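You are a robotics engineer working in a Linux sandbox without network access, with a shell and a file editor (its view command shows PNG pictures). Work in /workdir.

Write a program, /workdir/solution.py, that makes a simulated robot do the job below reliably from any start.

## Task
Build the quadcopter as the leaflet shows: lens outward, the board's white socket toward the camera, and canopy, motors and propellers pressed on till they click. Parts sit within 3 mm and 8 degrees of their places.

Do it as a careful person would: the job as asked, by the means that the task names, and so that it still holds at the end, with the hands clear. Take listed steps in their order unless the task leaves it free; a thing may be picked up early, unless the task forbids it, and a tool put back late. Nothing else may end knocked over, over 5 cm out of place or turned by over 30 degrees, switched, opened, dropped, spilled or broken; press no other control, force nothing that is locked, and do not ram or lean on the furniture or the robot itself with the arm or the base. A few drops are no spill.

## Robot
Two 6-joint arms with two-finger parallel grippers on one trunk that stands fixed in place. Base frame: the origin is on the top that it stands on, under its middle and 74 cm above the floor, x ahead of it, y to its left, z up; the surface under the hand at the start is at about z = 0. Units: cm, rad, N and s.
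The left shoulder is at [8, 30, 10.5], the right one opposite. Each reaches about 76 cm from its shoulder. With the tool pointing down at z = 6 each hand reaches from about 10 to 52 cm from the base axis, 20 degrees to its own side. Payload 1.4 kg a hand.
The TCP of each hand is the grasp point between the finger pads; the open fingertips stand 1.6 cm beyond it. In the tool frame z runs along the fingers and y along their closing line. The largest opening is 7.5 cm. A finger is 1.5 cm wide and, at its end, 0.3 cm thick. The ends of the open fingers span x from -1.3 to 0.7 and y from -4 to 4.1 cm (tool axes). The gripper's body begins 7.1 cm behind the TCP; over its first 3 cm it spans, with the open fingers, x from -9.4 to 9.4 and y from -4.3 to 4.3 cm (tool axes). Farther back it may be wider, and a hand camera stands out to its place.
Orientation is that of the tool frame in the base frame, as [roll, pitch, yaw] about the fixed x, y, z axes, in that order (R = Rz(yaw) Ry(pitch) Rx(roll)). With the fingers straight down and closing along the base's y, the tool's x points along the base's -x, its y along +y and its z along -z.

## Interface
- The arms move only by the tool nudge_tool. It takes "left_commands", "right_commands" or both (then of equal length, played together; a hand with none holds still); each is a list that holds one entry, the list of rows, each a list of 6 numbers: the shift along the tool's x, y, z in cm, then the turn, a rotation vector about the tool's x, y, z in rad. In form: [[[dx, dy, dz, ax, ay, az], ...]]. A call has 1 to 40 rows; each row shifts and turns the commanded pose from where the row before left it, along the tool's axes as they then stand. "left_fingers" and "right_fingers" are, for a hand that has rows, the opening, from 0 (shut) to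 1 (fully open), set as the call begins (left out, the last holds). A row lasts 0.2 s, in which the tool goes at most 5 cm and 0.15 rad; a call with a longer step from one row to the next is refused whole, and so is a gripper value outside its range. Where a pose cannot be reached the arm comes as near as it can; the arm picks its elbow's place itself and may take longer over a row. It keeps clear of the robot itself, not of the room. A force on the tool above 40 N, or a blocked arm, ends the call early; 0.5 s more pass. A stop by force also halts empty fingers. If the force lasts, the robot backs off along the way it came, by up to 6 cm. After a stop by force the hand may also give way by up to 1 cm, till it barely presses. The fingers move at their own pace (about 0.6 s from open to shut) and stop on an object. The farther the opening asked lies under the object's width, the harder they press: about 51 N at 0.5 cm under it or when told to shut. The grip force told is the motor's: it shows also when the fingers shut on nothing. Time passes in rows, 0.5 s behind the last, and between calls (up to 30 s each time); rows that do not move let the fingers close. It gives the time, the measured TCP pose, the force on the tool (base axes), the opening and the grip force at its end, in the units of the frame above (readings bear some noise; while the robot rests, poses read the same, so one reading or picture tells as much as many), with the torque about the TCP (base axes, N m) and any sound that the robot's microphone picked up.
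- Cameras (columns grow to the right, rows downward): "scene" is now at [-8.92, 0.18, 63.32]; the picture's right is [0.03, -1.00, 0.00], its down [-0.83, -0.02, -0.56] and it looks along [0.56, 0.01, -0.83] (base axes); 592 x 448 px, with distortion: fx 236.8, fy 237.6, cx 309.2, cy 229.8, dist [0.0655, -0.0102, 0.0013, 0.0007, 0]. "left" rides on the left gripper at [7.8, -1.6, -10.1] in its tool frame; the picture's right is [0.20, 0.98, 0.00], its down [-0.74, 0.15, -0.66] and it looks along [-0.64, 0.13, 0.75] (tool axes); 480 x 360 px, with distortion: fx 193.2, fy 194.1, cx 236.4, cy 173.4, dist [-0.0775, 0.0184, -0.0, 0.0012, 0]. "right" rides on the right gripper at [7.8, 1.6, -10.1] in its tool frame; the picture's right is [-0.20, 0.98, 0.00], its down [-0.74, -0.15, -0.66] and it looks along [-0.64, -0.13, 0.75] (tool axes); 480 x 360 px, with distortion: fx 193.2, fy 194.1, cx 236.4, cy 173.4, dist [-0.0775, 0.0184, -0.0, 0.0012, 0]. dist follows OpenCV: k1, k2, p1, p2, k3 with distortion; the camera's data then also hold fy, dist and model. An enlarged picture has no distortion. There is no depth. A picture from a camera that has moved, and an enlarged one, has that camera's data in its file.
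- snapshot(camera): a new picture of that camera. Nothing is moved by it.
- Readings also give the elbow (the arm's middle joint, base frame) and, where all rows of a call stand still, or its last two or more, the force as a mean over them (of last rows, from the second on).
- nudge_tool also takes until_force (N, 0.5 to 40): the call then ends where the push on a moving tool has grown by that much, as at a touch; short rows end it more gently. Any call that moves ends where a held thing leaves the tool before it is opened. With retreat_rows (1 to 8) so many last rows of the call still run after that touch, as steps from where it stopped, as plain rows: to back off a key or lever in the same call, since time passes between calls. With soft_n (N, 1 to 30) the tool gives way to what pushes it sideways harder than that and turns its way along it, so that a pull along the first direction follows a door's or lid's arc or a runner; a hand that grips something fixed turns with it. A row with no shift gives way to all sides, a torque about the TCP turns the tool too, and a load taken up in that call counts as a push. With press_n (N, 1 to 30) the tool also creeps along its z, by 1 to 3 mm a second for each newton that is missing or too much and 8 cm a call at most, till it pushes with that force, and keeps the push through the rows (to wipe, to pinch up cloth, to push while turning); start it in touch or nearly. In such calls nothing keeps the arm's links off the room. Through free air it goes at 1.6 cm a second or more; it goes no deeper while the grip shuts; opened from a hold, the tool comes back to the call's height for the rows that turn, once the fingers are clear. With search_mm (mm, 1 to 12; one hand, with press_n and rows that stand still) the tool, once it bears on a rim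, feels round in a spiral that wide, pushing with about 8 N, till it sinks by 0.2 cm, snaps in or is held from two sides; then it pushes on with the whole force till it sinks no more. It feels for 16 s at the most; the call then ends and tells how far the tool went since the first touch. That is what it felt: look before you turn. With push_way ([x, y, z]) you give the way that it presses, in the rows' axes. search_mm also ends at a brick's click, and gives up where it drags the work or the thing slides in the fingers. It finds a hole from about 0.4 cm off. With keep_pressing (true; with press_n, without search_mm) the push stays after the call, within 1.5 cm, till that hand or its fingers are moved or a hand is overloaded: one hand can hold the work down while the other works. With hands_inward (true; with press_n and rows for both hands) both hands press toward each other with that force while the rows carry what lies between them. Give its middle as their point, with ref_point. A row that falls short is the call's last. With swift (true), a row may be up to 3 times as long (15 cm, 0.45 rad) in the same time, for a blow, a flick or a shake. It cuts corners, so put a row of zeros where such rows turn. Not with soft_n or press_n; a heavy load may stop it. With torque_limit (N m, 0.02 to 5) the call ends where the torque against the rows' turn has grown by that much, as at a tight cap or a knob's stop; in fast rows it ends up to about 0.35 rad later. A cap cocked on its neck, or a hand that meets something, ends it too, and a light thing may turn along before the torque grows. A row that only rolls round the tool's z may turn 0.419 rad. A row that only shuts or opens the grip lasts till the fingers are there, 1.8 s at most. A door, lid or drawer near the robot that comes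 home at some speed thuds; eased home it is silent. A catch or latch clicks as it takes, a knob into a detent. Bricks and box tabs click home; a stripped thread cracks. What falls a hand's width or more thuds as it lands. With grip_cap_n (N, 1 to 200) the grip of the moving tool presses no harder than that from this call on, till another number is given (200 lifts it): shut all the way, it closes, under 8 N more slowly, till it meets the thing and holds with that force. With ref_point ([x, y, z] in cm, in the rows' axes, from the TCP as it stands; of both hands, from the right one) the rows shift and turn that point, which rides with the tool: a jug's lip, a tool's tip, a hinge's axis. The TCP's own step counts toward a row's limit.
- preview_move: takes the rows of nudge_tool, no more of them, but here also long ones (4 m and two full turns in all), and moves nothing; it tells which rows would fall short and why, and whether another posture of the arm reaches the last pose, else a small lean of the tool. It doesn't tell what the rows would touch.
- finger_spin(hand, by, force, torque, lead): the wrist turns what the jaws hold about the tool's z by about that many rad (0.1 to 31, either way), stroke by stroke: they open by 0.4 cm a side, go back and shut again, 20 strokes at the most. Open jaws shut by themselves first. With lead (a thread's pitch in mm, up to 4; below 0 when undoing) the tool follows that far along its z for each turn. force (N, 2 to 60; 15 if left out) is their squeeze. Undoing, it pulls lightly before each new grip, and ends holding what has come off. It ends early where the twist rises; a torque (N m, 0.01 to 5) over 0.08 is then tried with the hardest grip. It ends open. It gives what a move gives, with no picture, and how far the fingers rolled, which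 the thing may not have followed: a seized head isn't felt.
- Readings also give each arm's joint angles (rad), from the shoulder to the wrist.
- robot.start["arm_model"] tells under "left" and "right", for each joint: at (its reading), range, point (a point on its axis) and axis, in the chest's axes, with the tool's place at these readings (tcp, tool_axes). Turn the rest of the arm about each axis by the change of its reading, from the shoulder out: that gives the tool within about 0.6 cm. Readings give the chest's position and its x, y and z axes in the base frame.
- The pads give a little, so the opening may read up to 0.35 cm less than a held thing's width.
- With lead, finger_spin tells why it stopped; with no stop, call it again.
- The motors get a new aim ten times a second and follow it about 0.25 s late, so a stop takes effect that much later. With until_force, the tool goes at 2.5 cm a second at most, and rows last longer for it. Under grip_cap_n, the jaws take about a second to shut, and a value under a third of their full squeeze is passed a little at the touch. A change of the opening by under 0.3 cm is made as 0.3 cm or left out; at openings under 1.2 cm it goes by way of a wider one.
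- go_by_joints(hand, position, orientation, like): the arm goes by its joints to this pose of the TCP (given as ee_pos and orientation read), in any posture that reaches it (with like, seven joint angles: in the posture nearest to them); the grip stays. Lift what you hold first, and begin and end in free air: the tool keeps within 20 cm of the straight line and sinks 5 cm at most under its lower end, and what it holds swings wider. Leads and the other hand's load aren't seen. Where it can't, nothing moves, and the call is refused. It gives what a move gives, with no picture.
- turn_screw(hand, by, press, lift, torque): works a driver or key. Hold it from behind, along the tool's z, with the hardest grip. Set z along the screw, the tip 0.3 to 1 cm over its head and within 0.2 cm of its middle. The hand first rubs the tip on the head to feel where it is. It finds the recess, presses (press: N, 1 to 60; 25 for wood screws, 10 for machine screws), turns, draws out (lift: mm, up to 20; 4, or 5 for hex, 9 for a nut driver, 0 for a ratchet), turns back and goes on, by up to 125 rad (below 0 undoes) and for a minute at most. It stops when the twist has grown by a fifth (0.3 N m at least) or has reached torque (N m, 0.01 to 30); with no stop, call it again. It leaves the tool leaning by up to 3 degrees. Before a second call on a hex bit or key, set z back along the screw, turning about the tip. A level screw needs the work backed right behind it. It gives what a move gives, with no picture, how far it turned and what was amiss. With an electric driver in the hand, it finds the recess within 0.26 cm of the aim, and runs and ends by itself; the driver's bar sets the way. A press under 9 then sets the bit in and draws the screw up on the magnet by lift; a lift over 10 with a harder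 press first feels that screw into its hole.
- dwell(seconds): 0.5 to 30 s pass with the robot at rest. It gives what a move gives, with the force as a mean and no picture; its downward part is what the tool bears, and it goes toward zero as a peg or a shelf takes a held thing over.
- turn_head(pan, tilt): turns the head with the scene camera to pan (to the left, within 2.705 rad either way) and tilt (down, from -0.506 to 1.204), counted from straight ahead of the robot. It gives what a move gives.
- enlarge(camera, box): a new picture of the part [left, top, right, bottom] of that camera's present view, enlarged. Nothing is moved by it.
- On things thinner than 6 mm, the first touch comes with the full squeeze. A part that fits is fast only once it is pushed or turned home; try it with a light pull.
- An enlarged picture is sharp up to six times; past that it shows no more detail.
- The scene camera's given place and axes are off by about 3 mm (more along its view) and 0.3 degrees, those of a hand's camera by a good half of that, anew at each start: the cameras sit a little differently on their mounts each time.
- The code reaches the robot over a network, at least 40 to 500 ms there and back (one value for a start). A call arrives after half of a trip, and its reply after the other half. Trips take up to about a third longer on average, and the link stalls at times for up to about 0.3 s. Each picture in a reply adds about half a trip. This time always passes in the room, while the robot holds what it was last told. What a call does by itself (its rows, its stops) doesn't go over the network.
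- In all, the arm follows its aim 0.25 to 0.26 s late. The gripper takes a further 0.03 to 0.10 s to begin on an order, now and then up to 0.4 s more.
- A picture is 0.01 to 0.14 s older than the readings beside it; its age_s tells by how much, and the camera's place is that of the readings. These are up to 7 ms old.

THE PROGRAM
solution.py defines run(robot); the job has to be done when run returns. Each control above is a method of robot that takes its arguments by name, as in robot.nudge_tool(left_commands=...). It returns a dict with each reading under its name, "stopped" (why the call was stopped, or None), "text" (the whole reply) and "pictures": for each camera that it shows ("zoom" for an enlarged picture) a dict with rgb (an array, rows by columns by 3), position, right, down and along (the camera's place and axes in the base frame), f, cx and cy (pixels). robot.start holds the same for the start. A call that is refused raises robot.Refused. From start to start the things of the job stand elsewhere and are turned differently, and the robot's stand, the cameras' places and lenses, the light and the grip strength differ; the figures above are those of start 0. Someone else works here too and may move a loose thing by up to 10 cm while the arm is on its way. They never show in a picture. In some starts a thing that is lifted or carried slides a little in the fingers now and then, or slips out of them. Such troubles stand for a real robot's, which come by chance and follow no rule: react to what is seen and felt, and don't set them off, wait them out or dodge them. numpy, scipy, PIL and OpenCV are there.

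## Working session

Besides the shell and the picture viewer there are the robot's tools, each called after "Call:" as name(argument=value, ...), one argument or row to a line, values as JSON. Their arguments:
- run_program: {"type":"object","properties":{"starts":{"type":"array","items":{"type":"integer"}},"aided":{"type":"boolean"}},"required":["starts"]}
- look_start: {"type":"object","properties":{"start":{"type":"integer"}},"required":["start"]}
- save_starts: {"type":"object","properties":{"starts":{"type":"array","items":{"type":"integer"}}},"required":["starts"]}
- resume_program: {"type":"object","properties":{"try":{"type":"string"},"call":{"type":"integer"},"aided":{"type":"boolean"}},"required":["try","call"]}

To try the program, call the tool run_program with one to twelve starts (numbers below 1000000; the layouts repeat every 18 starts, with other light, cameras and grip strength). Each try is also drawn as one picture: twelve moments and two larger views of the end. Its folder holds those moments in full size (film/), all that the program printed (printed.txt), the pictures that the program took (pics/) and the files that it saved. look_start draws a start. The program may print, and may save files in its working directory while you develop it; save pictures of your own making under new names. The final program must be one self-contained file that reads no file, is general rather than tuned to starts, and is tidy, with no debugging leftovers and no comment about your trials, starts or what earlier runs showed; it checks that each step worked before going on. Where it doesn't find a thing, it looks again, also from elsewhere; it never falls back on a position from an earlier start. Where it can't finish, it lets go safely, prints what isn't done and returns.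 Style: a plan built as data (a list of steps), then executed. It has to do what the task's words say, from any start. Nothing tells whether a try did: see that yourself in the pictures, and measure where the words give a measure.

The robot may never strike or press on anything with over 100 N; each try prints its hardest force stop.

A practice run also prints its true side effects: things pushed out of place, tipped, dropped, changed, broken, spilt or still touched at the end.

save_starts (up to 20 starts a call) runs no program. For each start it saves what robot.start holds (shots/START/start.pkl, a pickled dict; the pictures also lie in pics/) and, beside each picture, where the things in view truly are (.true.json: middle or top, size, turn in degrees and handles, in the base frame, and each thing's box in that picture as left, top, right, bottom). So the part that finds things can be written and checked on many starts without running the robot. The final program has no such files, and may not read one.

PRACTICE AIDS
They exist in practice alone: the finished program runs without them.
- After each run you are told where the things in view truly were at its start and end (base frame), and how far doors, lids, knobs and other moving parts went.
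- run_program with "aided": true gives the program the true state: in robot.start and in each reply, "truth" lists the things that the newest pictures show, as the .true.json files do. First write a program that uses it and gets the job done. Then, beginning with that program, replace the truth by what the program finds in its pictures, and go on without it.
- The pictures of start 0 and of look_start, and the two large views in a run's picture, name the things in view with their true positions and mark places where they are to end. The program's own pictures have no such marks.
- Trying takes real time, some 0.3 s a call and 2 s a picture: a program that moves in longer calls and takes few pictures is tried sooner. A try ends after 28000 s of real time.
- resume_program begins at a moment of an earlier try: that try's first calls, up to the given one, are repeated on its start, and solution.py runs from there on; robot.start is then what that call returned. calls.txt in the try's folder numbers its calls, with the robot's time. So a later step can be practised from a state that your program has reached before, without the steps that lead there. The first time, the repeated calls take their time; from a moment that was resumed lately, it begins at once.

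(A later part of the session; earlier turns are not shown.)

View /workdir/tmp/a.png

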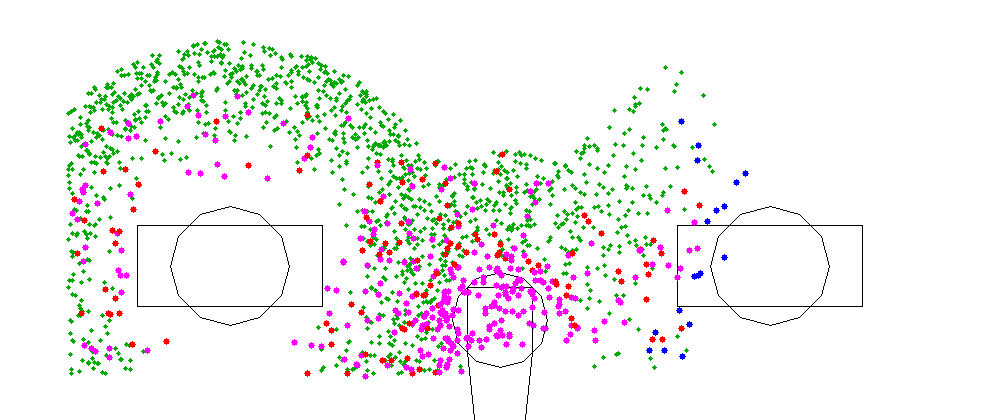

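```bash
cd /workdir; wc -l src/*.py; cat src/a_geometry.py src/b_shapes.py
```

```text
  179 src/a_geometry.py
  118 src/b_shapes.py
  215 src/c_fitting.py
  209 src/d_arms.py
  311 src/e_planning.py
  192 src/f_survey.py
  205 src/g_bench.py
  267 src/h_hands.py
  112 src/i_job.py
 1808 total
import itertools
from collections import Counter, namedtuple
from functools import lru_cache, partial

import cv2
import numpy as np
from scipy.spatial import ConvexHull
from scipy.spatial.distance import cdist
from scipy.spatial.transform import Rotation

# ---------------------------------------------------------------- poses (cm, rad)

PI = np.pi
UP = np.array([0.0, 0.0, 1.0])


def rot_x(a):
    c, s = np.cos(a), np.sin(a)
    return np.array([[1, 0, 0], [0, c, -s], [0, s, c]])


def rot_y(a):
    c, s = np.cos(a), np.sin(a)
    return np.array([[c, 0, s], [0, 1, 0], [-s, 0, c]])


def rot_z(a):
    c, s = np.cos(a), np.sin(a)
    return np.array([[c, -s, 0], [s, c, 0], [0, 0, 1]])


def rot(vector):
    return cv2.Rodrigues(np.asarray(vector, float))[0]


def rotvec(matrix):
    return Rotation.from_matrix(matrix).as_rotvec()


def pose(place=(0, 0, 0), turn=None):
    result = np.eye(4)
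    result[:3, 3] = place
    if turn is not None:
        result[:3, :3] = turn
    return result


def inv(t):
    return pose(-t[:3, :3].T @ t[:3, 3], t[:3, :3].T)


def apply(t, points):
    return np.asarray(points, float) @ t[:3, :3].T + t[:3, 3]


def norm(vector):
    return float(np.linalg.norm(vector))


def unit(vectors):
    return vectors / np.maximum(np.linalg.norm(vectors, axis=-1, keepdims=True), 1e-9)


def wrap(angle, period=2 * PI):
    return (angle + period / 2) % period - period / 2


def raised(t, height):
    return pose((0, 0, height)) @ t


def stepped(t, step):
    """Shifts a pose by step[:3] and turns it about its own origin by step[3:], both in the outer axes."""
    return pose(t[:3, 3] + step[:3], rot(step[3:]) @ t[:3, :3])


def step_between(a, b):
    return np.r_[b[:3, 3] - a[:3, 3], rotvec(b[:3, :3] @ a[:3, :3].T)]


def turn_onto(a, b):
    """The least rotation that takes direction a to direction b."""
    axis = np.cross(a, b)
    if norm(axis) < 1e-9:
        return np.eye(3) if np.dot(a, b) > 0 else rot(PI * unit(np.cross(a, np.roll(a, 1) + 0.1)))
    return rot(unit(axis) * np.arctan2(norm(axis), np.dot(a, b)))


def yaw_of(t):
    return float(np.arctan2(t[1, 0], t[0, 0]))


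def tilt_of(t):
    return float(np.arccos(np.clip(t[2, 2], -1, 1)))


# ---------------------------------------------------------------- shapes

class Solid:
    """A convex piece of one paint. Only the outline of a smooth piece makes edges in a picture."""

    def __init__(self, points, paint, smooth=False, faint=False):
        points = np.asarray(points, float)
        hull = ConvexHull(points)
        self.paint, self.faint = paint, faint
        self.corners = points[hull.vertices]
        self.planes = hull.equations[np.unique(hull.equations.round(4) + 0.0, axis=0, return_index=True)[1]]
        ends, faces = [], []
        for i, (triangle, neighbours) in enumerate(zip(hull.simplices, hull.neighbors)):
            for k, j in enumerate(neighbours):
                if j > i and hull.equations[i, :3] @ hull.equations[j, :3] < 0.9999:
                    ends.append(points[np.delete(triangle, k)])
                    faces.append(hull.equations[[i, j], :3])
        self.ends, self.faces = np.array(ends), np.array(faces)
        self.sharp = ((self.faces[:, 0] * self.faces[:, 1]).sum(1) < 0.9) & (not smooth)


class Shape:
    """A rigid thing made of solids."""

    def __init__(self, solids):
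        self.solids = solids
        self.paints = np.array([s.paint for s in solids])
        self.faint = np.array([s.faint for s in solids])
        self.corners = np.vstack([s.corners for s in solids])
        self.outer = self.corners[ConvexHull(self.corners).vertices]
        self.middle = (self.corners.min(0) + self.corners.max(0)) / 2
        self.radius = float(np.linalg.norm(self.corners - self.middle, axis=1).max())
        self.balls = np.array([[*s.corners.mean(0), np.linalg.norm(s.corners - s.corners.mean(0), axis=1).max()]
                               for s in solids])
        self.ends = np.vstack([s.ends for s in solids])
        self.faces = np.vstack([s.faces for s in solids])
        self.sharp = np.concatenate([s.sharp for s in solids])
        self.owner = np.concatenate([np.full(len(s.ends), i) for i, s in enumerate(solids)])

    def cast(self, origin, rays):
        """For unit rays from one origin: the distance to the first solid hit, its index and its normal there."""
        depth, which, normal = np.full(len(rays), np.inf), np.full(len(rays), -1), np.zeros((len(rays), 3))
        offsets = self.balls[:, :3] - origin
        passes = (offsets ** 2).sum(1) - (rays @ offsets.T) ** 2 < self.balls[:, 3] ** 2
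        for i in np.flatnonzero(passes.any(0)):
            rows, planes = np.flatnonzero(passes[:, i]), self.solids[i].planes
            slope = rays[rows] @ planes[:, :3].T
            slope[np.abs(slope) < 1e-9] = 1e-9
            cross = -(planes[:, :3] @ origin + planes[:, 3]) / slope
            entries = np.where(slope < 0, cross, -np.inf)
            near, far = entries.max(1), np.where(slope > 0, cross, np.inf).min(1)
            hit = (near < far) & (near > 0) & (near < depth[rows])
            depth[rows[hit]], which[rows[hit]] = near[hit], i
            normal[rows[hit]] = planes[entries[hit].argmax(1), :3]
        return depth, which, normal

    def distance(self, points, enough):
        """How near the nearest of some points comes to the shape (negative inside it), if nearer than enough."""
        near = cdist(self.balls[:, :3], points) < self.balls[:, 3:] + enough
        for i in np.flatnonzero(near.any(1)):
            planes = self.solids[i].planes
            enough = min(enough, (planes[:, :3] @ points[near[i]].T + planes[:, 3:]).max(0).min())
        return float(enough)


def box(xs, ys, zs, rounding=0.0):
    corners = np.array(list(itertools.product(sorted(xs), sorted(ys), sorted(zs))), float)
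    if not rounding:
        return corners
    octant = unit(np.array([p for p in itertools.product(range(4), repeat=3) if sum(p) == 3], float))
    signs = np.sign(corners - corners.mean(0))
    return np.vstack([c + s * rounding * (octant - 1) for c, s in zip(corners, signs)])


def lathe(profile, x=0.0, y=0.0, sides=28):
    """Points of a body turned about an upright axis; the profile lists (radius, height)."""
    angles = np.arange(sides) * 2 * PI / sides
    ring = np.c_[np.cos(angles), np.sin(angles)] * (1 + (PI / sides) ** 2 / 3)
    return np.vstack([np.c_[ring * radius + (x, y), np.full(sides, z)] for radius, z in profile])


def both(half):
    return -half, half
# The frame's nose, with the pocket for the camera, points along its -y. Every part has z = 0 at its underside.
CORNERS = [(-1, -1), (1, -1), (1, 1), (-1, 1)]
CUP, DECK, POCKET = 6.2, 1.5, -4.7


def frame_shape():
    deck, pocket = (1.2, DECK), (DECK, 2.33)
    solids = [Solid(box(both(2.59), (-5.9, 5.59), deck), "teal")]
    for sx, sy in CORNERS:
        x, y, px, py = sx * CUP, sy * CUP, sx * 1.85, sy * 1.85
        solids += [
            Solid(lathe([(1.22, 1.15), (1.22, 2.44)], x, y), "teal"),
            Solid(lathe([(0.98, 2.43), (0.98, 2.442)], x, y), "hollow", faint=True),
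            Solid(lathe([(0.4, 0), (0.55, 1.15)], x, y, 12), "foot", smooth=True, faint=True),
            Solid(box((1.5, 7.8), both(0.692), deck) @ rot_z(np.arctan2(sy, sx)).T, "teal"),
            Solid(box((sx * 1.32, sx * 1.5), (sy * 1.11, sy * 2.99), (DECK, 2.01)), "teal"),
            Solid(box((sx * 1.56, sx * 2.49), (sy * 1.56, sy * 2.14), (DECK, 3.17)), "teal"),
            Solid(lathe([(0.277, 3.17), (0.277, 3.43)], px, py, 12), "teal"),
            Solid(lathe([(0.148, 3.43), (0.148, 3.9), (0.03, 4.05)], px, py, 12), "teal", smooth=True)]
    for s in (-1, 1):
        solids += [
            Solid(box(both(1.5), (s * 2.82, s * 2.99), (DECK, 2.01)), "teal"),
            Solid(box((s * 1.02, s * 1.2), (POCKET - 1.047, POCKET + 1.047), pocket), "teal"),
            Solid(box(both(1.2), (POCKET + s * 0.872, POCKET + s * 1.047), pocket), "teal")]
    return Shape(solids)


def battery_shape():
    shell, wrapping = box(both(1.25), both(2.755), (0.015, 1.575), 0.24), box(both(1.26), both(3), (0, 1.6), 0.31)
    solids = [Solid(np.clip(wrapping, (-9, -2.235, -9), (9, 2.235, 9)), "yellow", smooth=True)]
    for s in (-1, 1):
        solids.append(Solid(np.c_[shell[:, 0], s * np.maximum(shell[:, 1], 2.235), shell[:, 2]], "black", smooth=True))
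    return Shape(solids)


def board_shape():
    solids = [Solid(box(both(2.2), both(2.2), (0, 0.155)), "green"),
              Solid(box(both(0.89), both(0.79), (0.1, 1.145)), "grey"),
              Solid(box(both(0.8), (-2.05, -1.46), (0.155, 0.54)), "white")]
    solids += [Solid(lathe([(0.205, 0.15), (0.205, 0.157)], sx * 1.85, sy * 1.85, 16), "hollow", faint=True)
               for sx, sy in CORNERS]
    solids += [Solid(box(both(0.2), both(0.2), (0.155, 0.23)) + (x, y, 0), "black")
               for x in (-1.5, 1.5) for y in (-0.7, 0, 0.7)]
    return Shape(solids)


def canopy_shape():
    shell = np.vstack([box(both(2.5), both(2.5), (0, 1.77)), box(both(1.7), both(1.7), (1.77, 2.47))])
    return Shape([Solid(shell, "white"), Solid(box(both(2.27), both(2.27), (-0.002, 0.1)), "hollow")])


def camera_shape():
    lens = lathe([(0.607, 0.8), (0.607, 1.73), (0.545, 1.79)]) @ rot_x(PI / 2).T + (0, 0, 1.625)
    return Shape([Solid(box(both(0.954), both(0.804), (0, 2.41), 0.13), "grey", smooth=True),
                  Solid(lens, "black", smooth=True)])


def motor_shape():
    return Shape([Solid(lathe([(0.79, 0), (0.9, 0.11), (0.9, 1.11)]), "grey", smooth=True),
                  Solid(lathe([(0.9, 1.11), (0.9, 2.09), (0.79, 2.2)]), "red"),
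                  Solid(lathe([(0.655, 2.19), (0.655, 2.202)]), "copper", faint=True),
                  Solid(lathe([(0.43, 2.19), (0.43, 2.204)]), "red", faint=True),
                  Solid(lathe([(0.23, 2.2), (0.23, 2.95), (0.18, 3.01)], sides=16), "grey", smooth=True)])


def propeller_shape(paint, handed):
    stations = [(0.55, 0.45, 0.65), (1.2, 0.59, 0.58), (2.0, 0.69, 0.5), (2.8, 0.705, 0.42), (3.6, 0.615, 0.34),
                (4.4, 0.445, 0.26)]
    cuts = [box((x, x), both(chord), both(0.04))[:4] @ rot_x(handed * twist).T + (0, 0, 0.7)
            for x, chord, twist in stations]
    blades = [Solid(np.vstack(pair) @ rot_z(side).T, paint, smooth=True)
              for side in (0, PI) for pair in zip(cuts, cuts[1:])]
    return Shape([Solid(lathe([(0.75, 0), (0.75, 1.1)]), paint), Solid(lathe([(0.3, -0.002), (0.3, 0.1)], sides=16), "hollow")] + blades)


# Cuts through a finger in the tool's axes: z, the x of its two edges, its pad's and its back's distance from the jaw.
FINGER_CUTS = [(1.6, 0.45, -0.35, 0.02, 0.12), (1.45, 0.62, -0.45, 0, 0.24), (0.7, 0.7, -1.1, 0, 0.34),
               (-0.3, 0.7, -1.8, 0, 0.51), (-1.6, 0.7, -2.9, 0.06, 0.81), (-3.2, 0.7, -4.4, 0.16, 1.48),
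               (-4.6, 0.7, -6.4, 0.24, 2.09), (-6.0, 0.7, -9.4, 0.3, 2.3)]


@lru_cache(maxsize=64)
def finger_shape(width, paint="finger", cuts=len(FINGER_CUTS)):
    solids = []
    for s in (-1, 1):
        rings = [[(x, s * (width / 2 + y), z) for x, y in ((front, pad), (front, back), (rear, pad), (rear, 0.7 * back))]
                 for z, front, rear, pad, back in FINGER_CUTS[:cuts]]
        solids += [Solid(a + b, paint, smooth=True) for a, b in zip(rings, rings[1:])]
    return Shape(solids)


def rest_shape():
    return Shape([Solid(box(both(3), both(3), (0, 0.3)), "wood"), Solid(box(both(1.3), both(2.5), (0.3, 1.3)), "wood")])


def plank_shape():
    pegs = [Solid(lathe([(0.18, 0.9), (0.18, 1.5)], sx * 5.2, sy * 2.8, 8), "brass", smooth=True) for sx, sy in CORNERS]
    return Shape([Solid(box(both(11), both(5.5), (0, 0.9)), "pine")] + pegs)


def leaflet_shape():
    return Shape([Solid(np.vstack([box(both(9.65), both(21), (0, 0.1)), box(both(0.1), both(21), (0, 26.5))]), "white")])


def robot_shape():
    """The mast of the scene camera and the arms' feet."""
    mast = np.vstack([box(both(3.6), both(3.6), (0, 6)), box((-14, -6), both(2.5), (44, 45))])
    solids = [Solid(lathe([(5.2, 0), (5.2, 1.5)], sides=12), "robot"), Solid(mast, "robot")]
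    for y in both(30):
        solids += [Solid(box((1.5, 10.5), (y - 10.3, y + 10.3), (0, 0.6)), "robot"),
                   Solid(lathe([(5, 0), (6.5, 8), (6.5, 15)], 6, y, 12), "robot")]
    return Shape(solids)


SHAPES = {"frame": frame_shape(), "battery": battery_shape(), "board": board_shape(), "canopy": canopy_shape(),
          "camera": camera_shape(), "motor": motor_shape(),
          "orange": propeller_shape("orange", 1), "blue": propeller_shape("blue", -1),
          "rest": rest_shape(), "plank": plank_shape(), "leaflet": leaflet_shape(), "robot": robot_shape()}
```

```bash
cd /workdir; cat src/d_arms.py src/e_planning.py
```

```text
# ---------------------------------------------------------------- the arms

class Trouble(Exception):
    """A step did not go as it should."""


SIDES = {"left": 1, "right": -1}
LOWEST = np.array([-2.58, -1.536, 0.45, -1.536, 0.035, -2.059])
HIGHEST = np.array([2.58, 2.059, 3.054, 1.536, 3.107, 2.059])
UPPER_ARM, FOREARM, WRIST = np.array([0, 0, 26.4]), np.array([24.5, 0, 6.0]), np.array([7.4, 0, 0])
HAND, HAND_AXES = np.array([4.4, 0, 16.63]), rot_y(PI / 2)
MOUNTS = {"left": pose((7.78, -1.6, -10.11), rot((-0.5992, -0.4879, 1.3039))),
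          "right": pose((7.78, 1.6, -10.11), rot((-0.5135, -0.633, 1.69)))}
SLACK = np.array([0.011, 0.008, 0.01, 0.02, 0.02, 0.03])  # more than the play and the sticking of each joint
PARKED = np.array([0, -0.55, 1.5, 1.35, PI / 2, 0])  # folded high, out of the scene camera's way
STILL = [0.0] * 6
FIRST_DOUBT = np.diag(np.square([0.04] * 6 + [0.4, 0.4, 0.1]))


def down(yaw):
    """Fingers straight down, the hand's camera on the side opposite to yaw."""
    return rot_z(yaw) @ np.diag([-1.0, 1, -1])


def shoulder(sign):
    return np.array([6, 30 * sign, 10.5])


def forward(sign, joints):
    turn = rot_z(-sign * joints[0])
    place = shoulder(sign) + 2 * turn[:, 0]
    for angle, link in ((joints[1], UPPER_ARM), (joints[2] - PI / 2, FOREARM), (joints[3], WRIST)):
        turn = turn @ rot_y(angle)
        place = place + turn @ link
    turn = turn @ rot_z(sign * (joints[4] - PI / 2)) @ rot_x(-sign * joints[5]) @ HAND_AXES
    return pose(place + turn @ HAND, turn)


def inverse(sign, tool):
    """The joints for a tool pose, elbow up. Out of reach, the elbow comes out straight and so beyond its limit."""
    wrist = tool[:3, 3] - tool[:3, :3] @ HAND - shoulder(sign)
    yaw = np.arctan2(wrist[1], wrist[0])
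    hand = rot_z(-yaw) @ tool[:3, :3] @ HAND_AXES.T
    swing, pitch = np.arcsin(np.clip(hand[1, 0], -1, 1)), wrap(np.arctan2(-hand[2, 0], hand[0, 0]) - PI / 2) + PI / 2
    rest = rot_z(-swing) @ rot_y(-pitch) @ hand
    out, up = np.hypot(wrist[0], wrist[1]) - 2 - WRIST[0] * np.cos(pitch), wrist[2] + WRIST[0] * np.sin(pitch)
    upper, fore = UPPER_ARM[2], np.hypot(FOREARM[0], FOREARM[2])
    bend = np.arccos(np.clip((out ** 2 + up ** 2 - upper ** 2 - fore ** 2) / (2 * upper * fore), -1, 1))
    lift = np.arctan2(out, up) - np.arctan2(fore * np.sin(bend), upper + fore * np.cos(bend))
    elbow = bend + np.arctan2(FOREARM[2], FOREARM[0])
    return np.array([-sign * yaw, lift, elbow, pitch - lift - elbow + PI / 2, sign * swing + PI / 2,
                     -sign * np.arctan2(rest[2, 1], rest[1, 1])])


def room(joints):
    """How far the joints are from their nearest limit."""
    return float(min((joints - LOWEST).min(), (HIGHEST - joints).min()))


def raw_pixels(lens, camera, points):
    """Where points show in a camera's own, distorted view."""
    local = apply(inv(camera), points)
    flat = local[..., :2] / np.maximum(local[..., 2:], 1.0)
    square = np.minimum((flat ** 2).sum(-1, keepdims=True), 3.0)
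    return flat * (1 + lens["dist"][0] * square + lens["dist"][1] * square ** 2) * lens["f"] + (lens["cx"], lens["cy"])


def zoom_box(lens, camera, point, field):
    """The part of a camera's view, at most six times smaller than all of it, that spans field cm round a point."""
    whole = np.array(lens["rgb"].shape[1::-1])
    size = whole * np.clip(field * lens["f"] / max(apply(inv(camera), point)[2], 1.0) / whole[1], 1 / 6, 1)
    corner = np.clip(raw_pixels(lens, camera, point) - size / 2, 0, whole - size)
    return [int(round(v)) for v in (*corner, *(corner + size))]


def tile_boxes(lens, corners, zoom):
    """Parts of a camera's view, zoom times smaller than all of it, that together cover some pixels."""
    whole = np.array(lens["rgb"].shape[1::-1])
    size = whole // zoom
    first, last = np.clip(np.min(corners, 0), 0, whole - size), np.clip(np.max(corners, 0), size, whole)
    counts = np.maximum(np.ceil((last - first - 6) / (size - 6)), 1).astype(int)
    xs, ys = (np.linspace(*row).astype(int) for row in zip(first, last - size, counts))
    return [[int(v) for v in (x, y, x + size[0], y + size[1])] for y in ys for x in xs]


class Arm:
    """One arm. Its poses are true ones: the errors of its joint readings are learnt from what its camera sees."""

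    def __init__(self, robot, side, lens):
        self.robot, self.side, self.sign, self.lens = robot, side, SIDES[side], lens
        self.reply, self.mount = robot.start, MOUNTS[side]
        self.errors, self.doubt = np.zeros(9), FIRST_DOUBT.copy()  # of the six joints, and of the shoulder's place
        self.load, self.grip, self.held_width = None, None, 0  # the part that it holds, its pose in the tool, its width
        self.heard = ""

    @property
    def width(self):
        return float(self.reply[self.side + "_width"])

    @property
    def force(self):
        return np.array(self.reply[self.side + "_wrist_force"], float)

    @property
    def joints(self):
        turn = Rotation.from_euler("xyz", self.reply[self.side + "_orientation"]).as_matrix()
        return inverse(self.sign, pose(self.reply[self.side + "_ee_pos"], turn))

    @property
    def tool(self):
        return self.tool_at(self.joints)

    def tool_at(self, joints, errors=None):
        errors = self.errors if errors is None else errors
        return pose(errors[6:]) @ forward(self.sign, joints + errors[:6])

    def joints_for(self, tool):
        return inverse(self.sign, pose(-self.errors[6:]) @ tool) - self.errors[:6]

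    def learn(self, seen, true, noise):
        """Corrects the errors, given where a thing was seen just now and where it truly is."""
        joints, in_hand = self.joints, inv(self.tool) @ seen
        self.doubt[:6, :6] += np.eye(6) * 0.001 ** 2
        errors = self.errors
        for _ in range(2):
            here = self.tool_at(joints, errors) @ in_hand
            slope = np.array([step_between(here, self.tool_at(joints, errors + 1e-4 * unit_step) @ in_hand)
                              for unit_step in np.eye(9)]).T / 1e-4
            gain = self.doubt @ slope.T @ np.linalg.inv(slope @ self.doubt @ slope.T + np.diag(np.square(noise)))
            errors = self.errors + gain @ (step_between(here, true) + slope @ (errors - self.errors))
        self.errors, self.doubt = errors, self.doubt - gain @ slope @ self.doubt

    @property
    def fingers(self):
        return finger_shape(round(self.width, 2)), self.tool

    def enlarged(self, part_of_view):
        reply = self.robot.enlarge(camera=self.side, box=part_of_view)
        self.heard += str(reply.get("heard", ""))
        right, lower, along, position = (self.tool @ self.mount)[:3].T
        return dict(reply["pictures"]["zoom"], right=right, down=lower, along=along, position=position)

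    def look(self, point, field):
        return Picture(self.enlarged(zoom_box(self.lens, self.tool @ self.mount, point, field)), hidden=[self.fingers])

    def send(self, rows, opening=None, **options):
        if opening is not None:
            options[self.side + "_fingers"] = float(np.clip(opening / 7.5, 0, 1))
        try:
            self.reply = self.robot.nudge_tool(**{self.side + "_commands": [rows]}, **options)
        except self.robot.Refused as refusal:
            raise Trouble(f"a move was refused: {refusal}") from refusal
        self.heard += str(self.reply.get("heard", ""))
        return self.reply["stopped"]

    def rows_through(self, track):
        rows, here = [], forward(self.sign, self.joints)
        for joints in track:
            there = forward(self.sign, joints)
            step = inv(here) @ there
            rows.append([float(v) for v in (*step[:3, 3], *rotvec(step[:3, :3]))])
            here = there
        return rows

    def follow(self, track, **options):
        rows = self.rows_through(track)
        for first in range(0, len(rows), 40):
            if stopped := self.send(rows[first:first + 40], **options):
                raise Trouble(f"the {self.side} arm was stopped: {stopped}")

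    def line(self, start, goal, pace):
        """Joints along a straight way between two poses."""
        step = step_between(start, goal)
        count = int(max(norm(step[:3]) / pace, norm(step[3:]) / 0.1)) + 1
        track = [self.joints_for(stepped(start, step * k / count)) for k in range(1, count + 1)]
        if min(room(joints) for joints in track) < -0.15:
            raise Trouble(f"the {self.side} arm cannot reach that far")
        return track

    def arc(self, start, goal, pace):
        """Joints along an even turn of all joints."""
        marks = [forward(self.sign, joints) for joints in np.linspace(start, goal, 7)]
        steps = [step_between(a, b) for a, b in zip(marks, marks[1:])]
        count = int(6 * max(max(norm(s[:3]) / pace, norm(s[3:]) / 0.13) for s in steps)) + 1
        return list(np.linspace(start, goal, count + 1)[1:])

    def glide(self, goal, pace=1.5, **options):
        self.follow(self.line(self.tool, goal, pace), **options)

    def rise(self, height, pace=1.5, **options):
        self.glide(raised(self.tool, height), pace, **options)

    def come_down(self, goal, height):
        """Comes to a pose from above with each joint always from the same side, so that it stops repeatably."""
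        top = raised(goal, height)
        above = self.joints_for(top)
        swing = self.joints_for(goal) - above
        side = np.where(np.abs(swing) > 0.1 * SLACK, np.sign(swing), 1)
        aside = above - side * np.maximum(SLACK - np.abs(swing), 0)
        start = self.tool
        lifted = raised(start, max(top[2, 3] - start[2, 3], 0))
        self.follow(self.line(start, lifted, 1.5) + self.arc(self.joints_for(lifted), aside, 1.5) + [aside, above]
                    + self.line(top, goal, 0.31))

    def open(self, opening):
        self.send([STILL] * 2, opening, grip_cap_n=200)

    def shut(self, force):
        self.send([STILL] * 5, 0, grip_cap_n=force)
# ---------------------------------------------------------------- things, and ways to take and move them

class Thing:
    """Something on the bench. A part that is built in has a seat: its pose in the frame."""

    def __init__(self, kind, place, shape=None):
        self.kind, self.place, self.shape, self.seat = kind, place, shape or SHAPES[kind], None

    @property
    def middle(self):
        return apply(self.place, self.shape.middle)

    @property
    def body(self):
        return self.shape, self.place


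# holds: the tool's turn in the part, the point between the pads, the part's width there, and a cost.
# turns: how many turns about z leave the part the same. foot: half the size of what goes into the seat.
# Heights over the seat: proud, where it rests before it clicks; mouth, where it meets the rim; clear, where it is free.
Kind = namedtuple("Kind", "holds turns foot proud mouth clear")
ACROSS_X, ACROSS_Y, ACROSS_Z = down(PI / 2), down(0), rot_x(PI / 2)
PROPELLER = Kind([(ACROSS_Y, (0, 0, 0.85), 1.5, 0)], 2, (0.25, 0.25), 0.13, 0.8, 1.9)
KINDS = {
    "battery": Kind([(ACROSS_X, (0, -0.4, 1.15), 2.5, 0), (ACROSS_Y, (0, 0, 1.3), 5.5, 3)],
                    2, (1.25, 2.75), 0, 0.5, 3.0),
    "board": Kind([(ACROSS_X, (0, 0, 1.0), 1.78, 0), (ACROSS_Y, (0, 0, 1.0), 1.58, 0.2)], 1, (1.85, 1.85), 0, 0.55, 1.7),
    "canopy": Kind([(ACROSS_X, (0, 0, 1.3), 5.0, 0)], 4, (2.2, 2.2), 0.13, 0.38, 2.3),
    "camera": Kind([(ACROSS_X, (0, 0, 1.75), 1.9, 0), (ACROSS_X, (0, 0, 1.3), 1.9, 0.5), (ACROSS_Y, (0, -0.5, 1.5), 2.6, 9)],
                   1, (0.95, 0.8), 0, 0.82, 1.9),
    "motor": Kind([(ACROSS_Y, (0, 0, 1.8), 1.8, 0), (ACROSS_Y, (0, 0, 1.2), 1.8, 0.3), (ACROSS_Z, (0, 0, 1.5), 3.0, 3)],
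                  24, (0.7, 0.7), 0.13, 0.84, 2.0),
    "orange": PROPELLER, "blue": PROPELLER}
PROPELLERS = ("orange", "blue")
PAD = np.array([0.03, 0, 1.05])  # the middle of the pads' round ends, in the tool's axes
HOVER, GAP_TO_TAKE, GAP_TO_LEAVE = 4.0, 0.8, 0.35

Grasp = namedtuple("Grasp", "tool width cost")
Move = namedtuple("Move", "cost arm grasp start end rest")  # the part's poses when taken, let go and at rest


@lru_cache(maxsize=None)
def grasps_of(kind):
    rolls = (0, PI) if KINDS[kind].turns == 1 else (0,)
    return [Grasp(pose(point, turn @ rot_z(roll) @ rot_y(lean)) @ pose(-PAD), width, cost)
            for turn, point, width, cost in KINDS[kind].holds
            for roll in rolls for lean in np.radians(np.arange(-180, 180, 6))]


def twins(kind, place):
    turns = KINDS[kind].turns
    return [place @ pose(turn=rot_z(2 * PI * k / turns)) for k in range(turns)]


def lattice(xs, ys, zs, pitch):
    axes = [np.linspace(a, b, int((b - a) / pitch) + 2) for a, b in (xs, ys, zs)]
    points = np.stack(np.meshgrid(*axes), -1).reshape(-1, 3)
    return points[((points == points.min(0)) | (points == points.max(0))).any(1)]


@lru_cache(maxsize=64)
def hand_points(sign, opening):
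    """Points all over a hand, in the tool's axes."""
    cuts = np.array(FINGER_CUTS)[::-1]
    levels = np.r_[np.arange(1.6, -1.5, -0.3), np.arange(-2, -6.1, -1.0)]
    front, rear, pad, back = (np.interp(levels, cuts[:, 0], column) for column in cuts.T[1:])
    fingers = [np.c_[front + share * (rear - front), s * (opening / 2 + y), levels]
               for s in (-1, 1) for y in (pad, back) for share in (0, 0.5, 1)]
    return np.vstack(fingers + [lattice((-9.4, 0.7), both(4.3), (-10.1, -7.1), 1.6),
                                lattice((-8, -0.8), both(3.6), (-27, -10.1), 4),
                                lattice((6.5, 10.2), (-1.6 * sign - 2, -1.6 * sign + 2), (-13, -9.3), 2)])


def distance_to(points, things, enough):
    ranges = cdist(np.reshape([thing.middle for thing in things], (-1, 3)), points)
    for thing, far in zip(things, ranges):
        if (near := far < thing.shape.radius + enough).any():
            enough = thing.shape.distance(apply(inv(thing.place), points[near]), enough)
    return enough


def clearance(points, things, enough):
    """How near points come to the bench or a thing on it, if nearer than enough."""
    return distance_to(points, things, min(enough, float(points[:, 2].min())))


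def lean_of(tool):
    return PI - tilt_of(tool)


def levelled(turn):
    """A part's attitude, set right so that the axis that is nearest to upright stands upright."""
    axis = np.argmax(np.abs(turn[2]))
    return turn_onto(turn[:, axis] * np.sign(turn[2, axis]), UP) @ turn


def laid(shape, turn, x, y):
    """The pose of a shape that lies on the bench with its middle over x, y."""
    corners = (shape.corners - shape.middle) @ turn.T
    return pose((x, y, -corners[:, 2].min()), turn) @ pose(-shape.middle)


def grounded(part, place, things):
    """A part's pose, raised or lowered onto what it lies on: a single camera is unsure of heights."""
    points = apply(place, part.shape.corners)
    above, lift = points.mean(0) + 1000 * UP, -points[:, 2].min()
    for thing in things:
        if thing.kind in ("frame", "plank", "rest") or thing.seat is not None:
            depth = thing.shape.cast(apply(inv(thing.place), above), unit(points - above) @ thing.place[:3, :3])[0]
            lift = max(lift, (np.linalg.norm(points - above, axis=1) - depth).max())
    return raised(place, lift)


def is_upright(place):
    return tilt_of(place) < 0.7


def fence(things):
    """Walls round the things on the bench: the hands keep inside them, as nothing is known of what lies beyond."""
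    middles = np.array([thing.middle for thing in things])
    far = max(thing.middle[0] + (7 if thing.kind == "leaflet" else 12) for thing in things)
    right, left = min(middles[:, 1].min() - 15, -43), max(middles[:, 1].max() + 15, 43)
    xs, ys = (-40, 110), both(110)
    return Shape([Solid(box(x, y, (0, 90)), "wall") for x, y in (((far, 110), ys), (xs, (-110, right)), (xs, (left, 110)))])


def lifted(arm, joints, height, inward):
    """Joints for the same tool turn at a height at least, and as much nearer to the shoulder as that needs."""
    tool = arm.tool_at(joints)
    home = np.r_[(shoulder(arm.sign) - apply(tool, -HAND))[:2], 0]
    for way in np.minimum(np.arange(inward, inward + 30, 1.5), max(norm(home) - 14, 0)):
        joints = arm.joints_for(pose(way * unit(home) + max(height - tool[2, 3], 0) * UP) @ tool)
        if room(joints) > 0.02:
            break
    return np.clip(joints, LOWEST, HIGHEST)


def route(arm, end, things, pace):
    """Joints along a way through free air, for the hand and what it holds."""
    points = hand_points(arm.sign, round(arm.width, 1))
    if arm.load:
        points = np.vstack([points, apply(arm.grip, arm.load.shape.outer)])
    things = [thing for thing in things if thing is not arm.load]

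    def free(joints):
        cloud = apply(arm.tool_at(joints), points)
        return min(distance_to(cloud, things, 2.0), cloud[:, 2].min() - 1.8)

    start = arm.joints
    first, last = (min(free(joints) - 0.2, 1.7) for joints in (start, end))
    for inward, height in itertools.product((0, 6, 14), (0, 7, 9.5, 13, 18, 26)):
        marks = [start, lifted(arm, start, height, inward), lifted(arm, end, height, inward), end]
        legs = list(zip(marks, marks[1:]))
        if all(free(joints) > needed for leg, needed in zip(legs, (first, 1.7, last)) for joints in arm.arc(*leg, 1.2)):
            return [joints for a, b in legs if norm(a - b) > 1e-4 for joints in arm.arc(a, b, pace)] or [end]
    raise Trouble(f"there is no free way for the {arm.side} arm")


def reach_cost(arm, tool, lean_price):
    """What speaks against working at a pose as far as the arm alone goes; infinite where it cannot."""
    if tool[2, 2] > -0.7 or abs(tool[2, 1]) > 0.42:
        return np.inf
    if min(arm.sign * tool[1, 3], arm.sign * apply(tool, -HAND)[1]) < -19:  # the other arm is parked there
        return np.inf
    spare = min(room(arm.joints_for(tool)), room(arm.joints_for(raised(tool, HOVER))) + 0.03)
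    if spare < 0.05:
        return np.inf
    return (lean_price * lean_of(tool) ** 2 + 12 * tool[2, 1] ** 2 + 6 * max(0.25 - spare, 0)
            + norm(tool[:2, 3] - shoulder(arm.sign)[:2]) / 50)


def crowding_cost(arm, tool, width, gap, things, wanted, least=0.1):
    """What speaks against a pose as far as the things round the hand go; infinite where one is nearer than least."""
    shut, opened = (hand_points(arm.sign, round(min(w, 7.5), 1)) for w in (width, width + 2 * gap))
    tips = np.tile(shut[:, 2] > -1.5, 5)
    points = np.vstack([apply(tool, shut)] + [apply(raised(tool, height), opened) for height in (0, 1, 2.2, HOVER)])
    far = clearance(points[~tips], things, 1.5)
    near = clearance(points[tips], things, wanted) if far > 0.3 + 2 * least else -np.inf
    return 3 * (1 - near / wanted) + 2 * (1.5 - far) if near > least else np.inf


def cheapest(options, further_cost, limit=np.inf, enough=8):
    """The best of some (cost, ...) once a further cost, dear to work out, is added; None if there is none."""
    best = None
    for option in sorted(options, key=cost_of):
        if option[0] >= limit or not enough:
            break
        total = option[0] + further_cost(*option[1:])
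        enough -= total < np.inf
        if total < limit:
            limit, best = total, (total, *option[1:])
    return best


def cost_of(option):
    return option[0] if option else np.inf


class Planner:
    """Finds the next move that brings a part nearer to its seat: into it, or to a free spot."""

    def __init__(self, arms, part, seat, things, failed=()):
        self.arms, self.part, self.seat, self.failed = arms, part, seat, failed
        self.things = [thing for thing in things if thing is not part]
        self.grasps, self.prospects = grasps_of(part.kind), {}
        self.seatings = [(found[0] + self.grasp_cost(arm, grasp), arm, grasp, found[1])
                         for arm in arms for grasp in self.grasps if lean_of(grasp.tool) < 0.6
                         if (found := self.best_twin(arm, grasp, seat, GAP_TO_LEAVE, 0.3, 8.0))]

    def next_move(self):
        place = self.part.place
        if not is_upright(place):
            return self.set_down(place, turning=True) or self.set_down(place)
        move = self.direct(place)
        return self.set_down(place, limit=cost_of(move) - 2.5) or move

    def grasp_cost(self, arm, grasp):
        """A grasp costs more the more it is like those that have failed."""
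        gaps = [norm(step_between(move.grasp.tool, grasp.tool)[3:]) for move in self.failed if move.arm is arm]
        return grasp.cost + sum(0.5 + 1.5 * np.exp(-(gap / 0.2) ** 2) for gap in gaps)

    def best_twin(self, arm, grasp, place, gap, wanted, lean_price):
        def crowding(twin):
            return crowding_cost(arm, twin @ grasp.tool, grasp.width, gap, self.things, wanted)

        return cheapest([(reach_cost(arm, twin @ grasp.tool, lean_price), twin)
                         for twin in twins(self.part.kind, place)], crowding)

    def taking(self, arm, grasp, place):
        return self.best_twin(arm, grasp, place, GAP_TO_TAKE, 0.5, 1.0)

    def direct(self, place):
        best = cheapest(self.seatings, lambda arm, grasp, seat: cost_of(self.taking(arm, grasp, place)), enough=30)
        if not best:
            return None
        cost, arm, grasp, seat = best
        return Move(cost, arm, grasp, self.taking(arm, grasp, place)[1], seat, None)

    def spots(self):
        """Free places on the bench between the arms, the roomiest and nearest first."""
        radius = np.linalg.norm(self.part.shape.corners[:, :2], axis=1).max()
        rated = []
        for x, y in itertools.product(np.arange(14, 46, 2.0), np.arange(-34, 35, 2.0)):
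            free = distance_to(np.array([[x, y, 0.5], [x, y, 1.4]]), self.things, radius + 5) - radius
            way = norm(self.part.middle[:2] - (x, y)) + norm(self.seat[:2, 3] - (x, y))
            rated.append((way / 40 + 0.5 * (5 - free) if free > 1.5 else np.inf, x, y))
        chosen = []
        for cost, x, y in sorted(rated):
            if cost < np.inf and all(np.hypot(x - a, y - b) > 5 for _, a, b in chosen):
                chosen.append((cost, x, y))
        return chosen

    @staticmethod
    def attitudes(grasp, start, turning):
        """(cost, attitude when let go, attitude at rest). A part that is let go at a slant settles on its face."""
        turn = levelled(start[:3, :3])
        if not turning:
            return [(0.0, turn, turn)]
        axis = turn @ grasp.tool[:3, 1]
        senses = [s for s in (-1, 1) if (rot(s * PI / 2 * axis) @ turn)[2, 2] > turn[2, 2] + 0.5]
        options = [(12 * slant ** 2, rot(s * (PI / 2 - slant) * axis) @ turn, rot(s * PI / 2 * axis) @ turn)
                   for s in senses for slant in (0.1, 0.2, 0.3, 0.4)]
        return [option for option in options if (option[1] @ grasp.tool[:3, :3])[2, 2] < -0.7]

    def takings(self, place, turning):
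        grasps = [grasp for grasp in self.grasps if not turning or abs(grasp.tool[2, 1]) < 0.5]
        return sorted(((found[0] + self.grasp_cost(arm, grasp) + slant_cost, arm, grasp, found[1], turn, rest)
                       for arm in self.arms for grasp in grasps if (found := self.taking(arm, grasp, place))
                       for slant_cost, turn, rest in self.attitudes(grasp, found[1], turning)), key=cost_of)

    def prospect(self, rest):
        """What the next move from a pose of rest would cost."""
        key = min(tuple(twin.round(1).ravel()) for twin in twins(self.part.kind, rest))
        if key not in self.prospects:
            self.prospects[key] = (cost_of(self.direct(rest)) if is_upright(rest)
                                   else min(map(cost_of, self.takings(rest, True)), default=np.inf))
        return self.prospects[key]

    def set_down(self, place, turning=False, limit=np.inf):
        """The best move to a free spot, with or without a quarter turn toward upright, if it costs under limit."""
        def landing(arm, grasp, start, end, rest):
            cost = crowding_cost(arm, end @ grasp.tool, grasp.width, GAP_TO_LEAVE, self.things, 0.5)
            return cost if cost == np.inf else cost + min(self.prospect(rest), 20 if turning else np.inf)

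        if limit < 7:
            return None
        takings, best, finds = self.takings(place, turning), None, 0
        takings = [option for arm in self.arms for option in [o for o in takings if o[1] is arm][:8]]
        for spot_cost, x, y in self.spots():
            options = []
            for (cost, arm, grasp, start, turn, rest), yaw in itertools.product(takings, np.arange(12) * PI / 6):
                end = laid(self.part.shape, rot_z(yaw) @ turn, x, y)
                options.append((cost + spot_cost + reach_cost(arm, end @ grasp.tool, 1.0),
                                arm, grasp, start, end, laid(self.part.shape, rot_z(yaw) @ rest, x, y)))
            if found := cheapest(options, landing, limit):
                best, limit = Move(*found), found[0]
            finds += limit < 22
            if finds == 5:
                break
        return best

    def put_away(self, arm):
        """The best move to a free spot for the part as an arm holds it now."""
        def landing(end):
            return crowding_cost(arm, end @ grasp.tool, grasp.width, GAP_TO_LEAVE, self.things, 0.5, -0.5)

        grasp, turn = Grasp(inv(arm.grip), arm.held_width, 0), levelled((arm.tool @ arm.grip)[:3, :3])
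        ends = [(cost, laid(self.part.shape, rot_z(yaw) @ turn, x, y))
                for cost, x, y in self.spots() for yaw in np.arange(12) * PI / 6]
        best = cheapest([(cost + reach_cost(arm, end @ grasp.tool, 1.0), end) for cost, end in ends], landing)
        return best and Move(best[0], arm, grasp, self.part.place, best[1], best[1])
```

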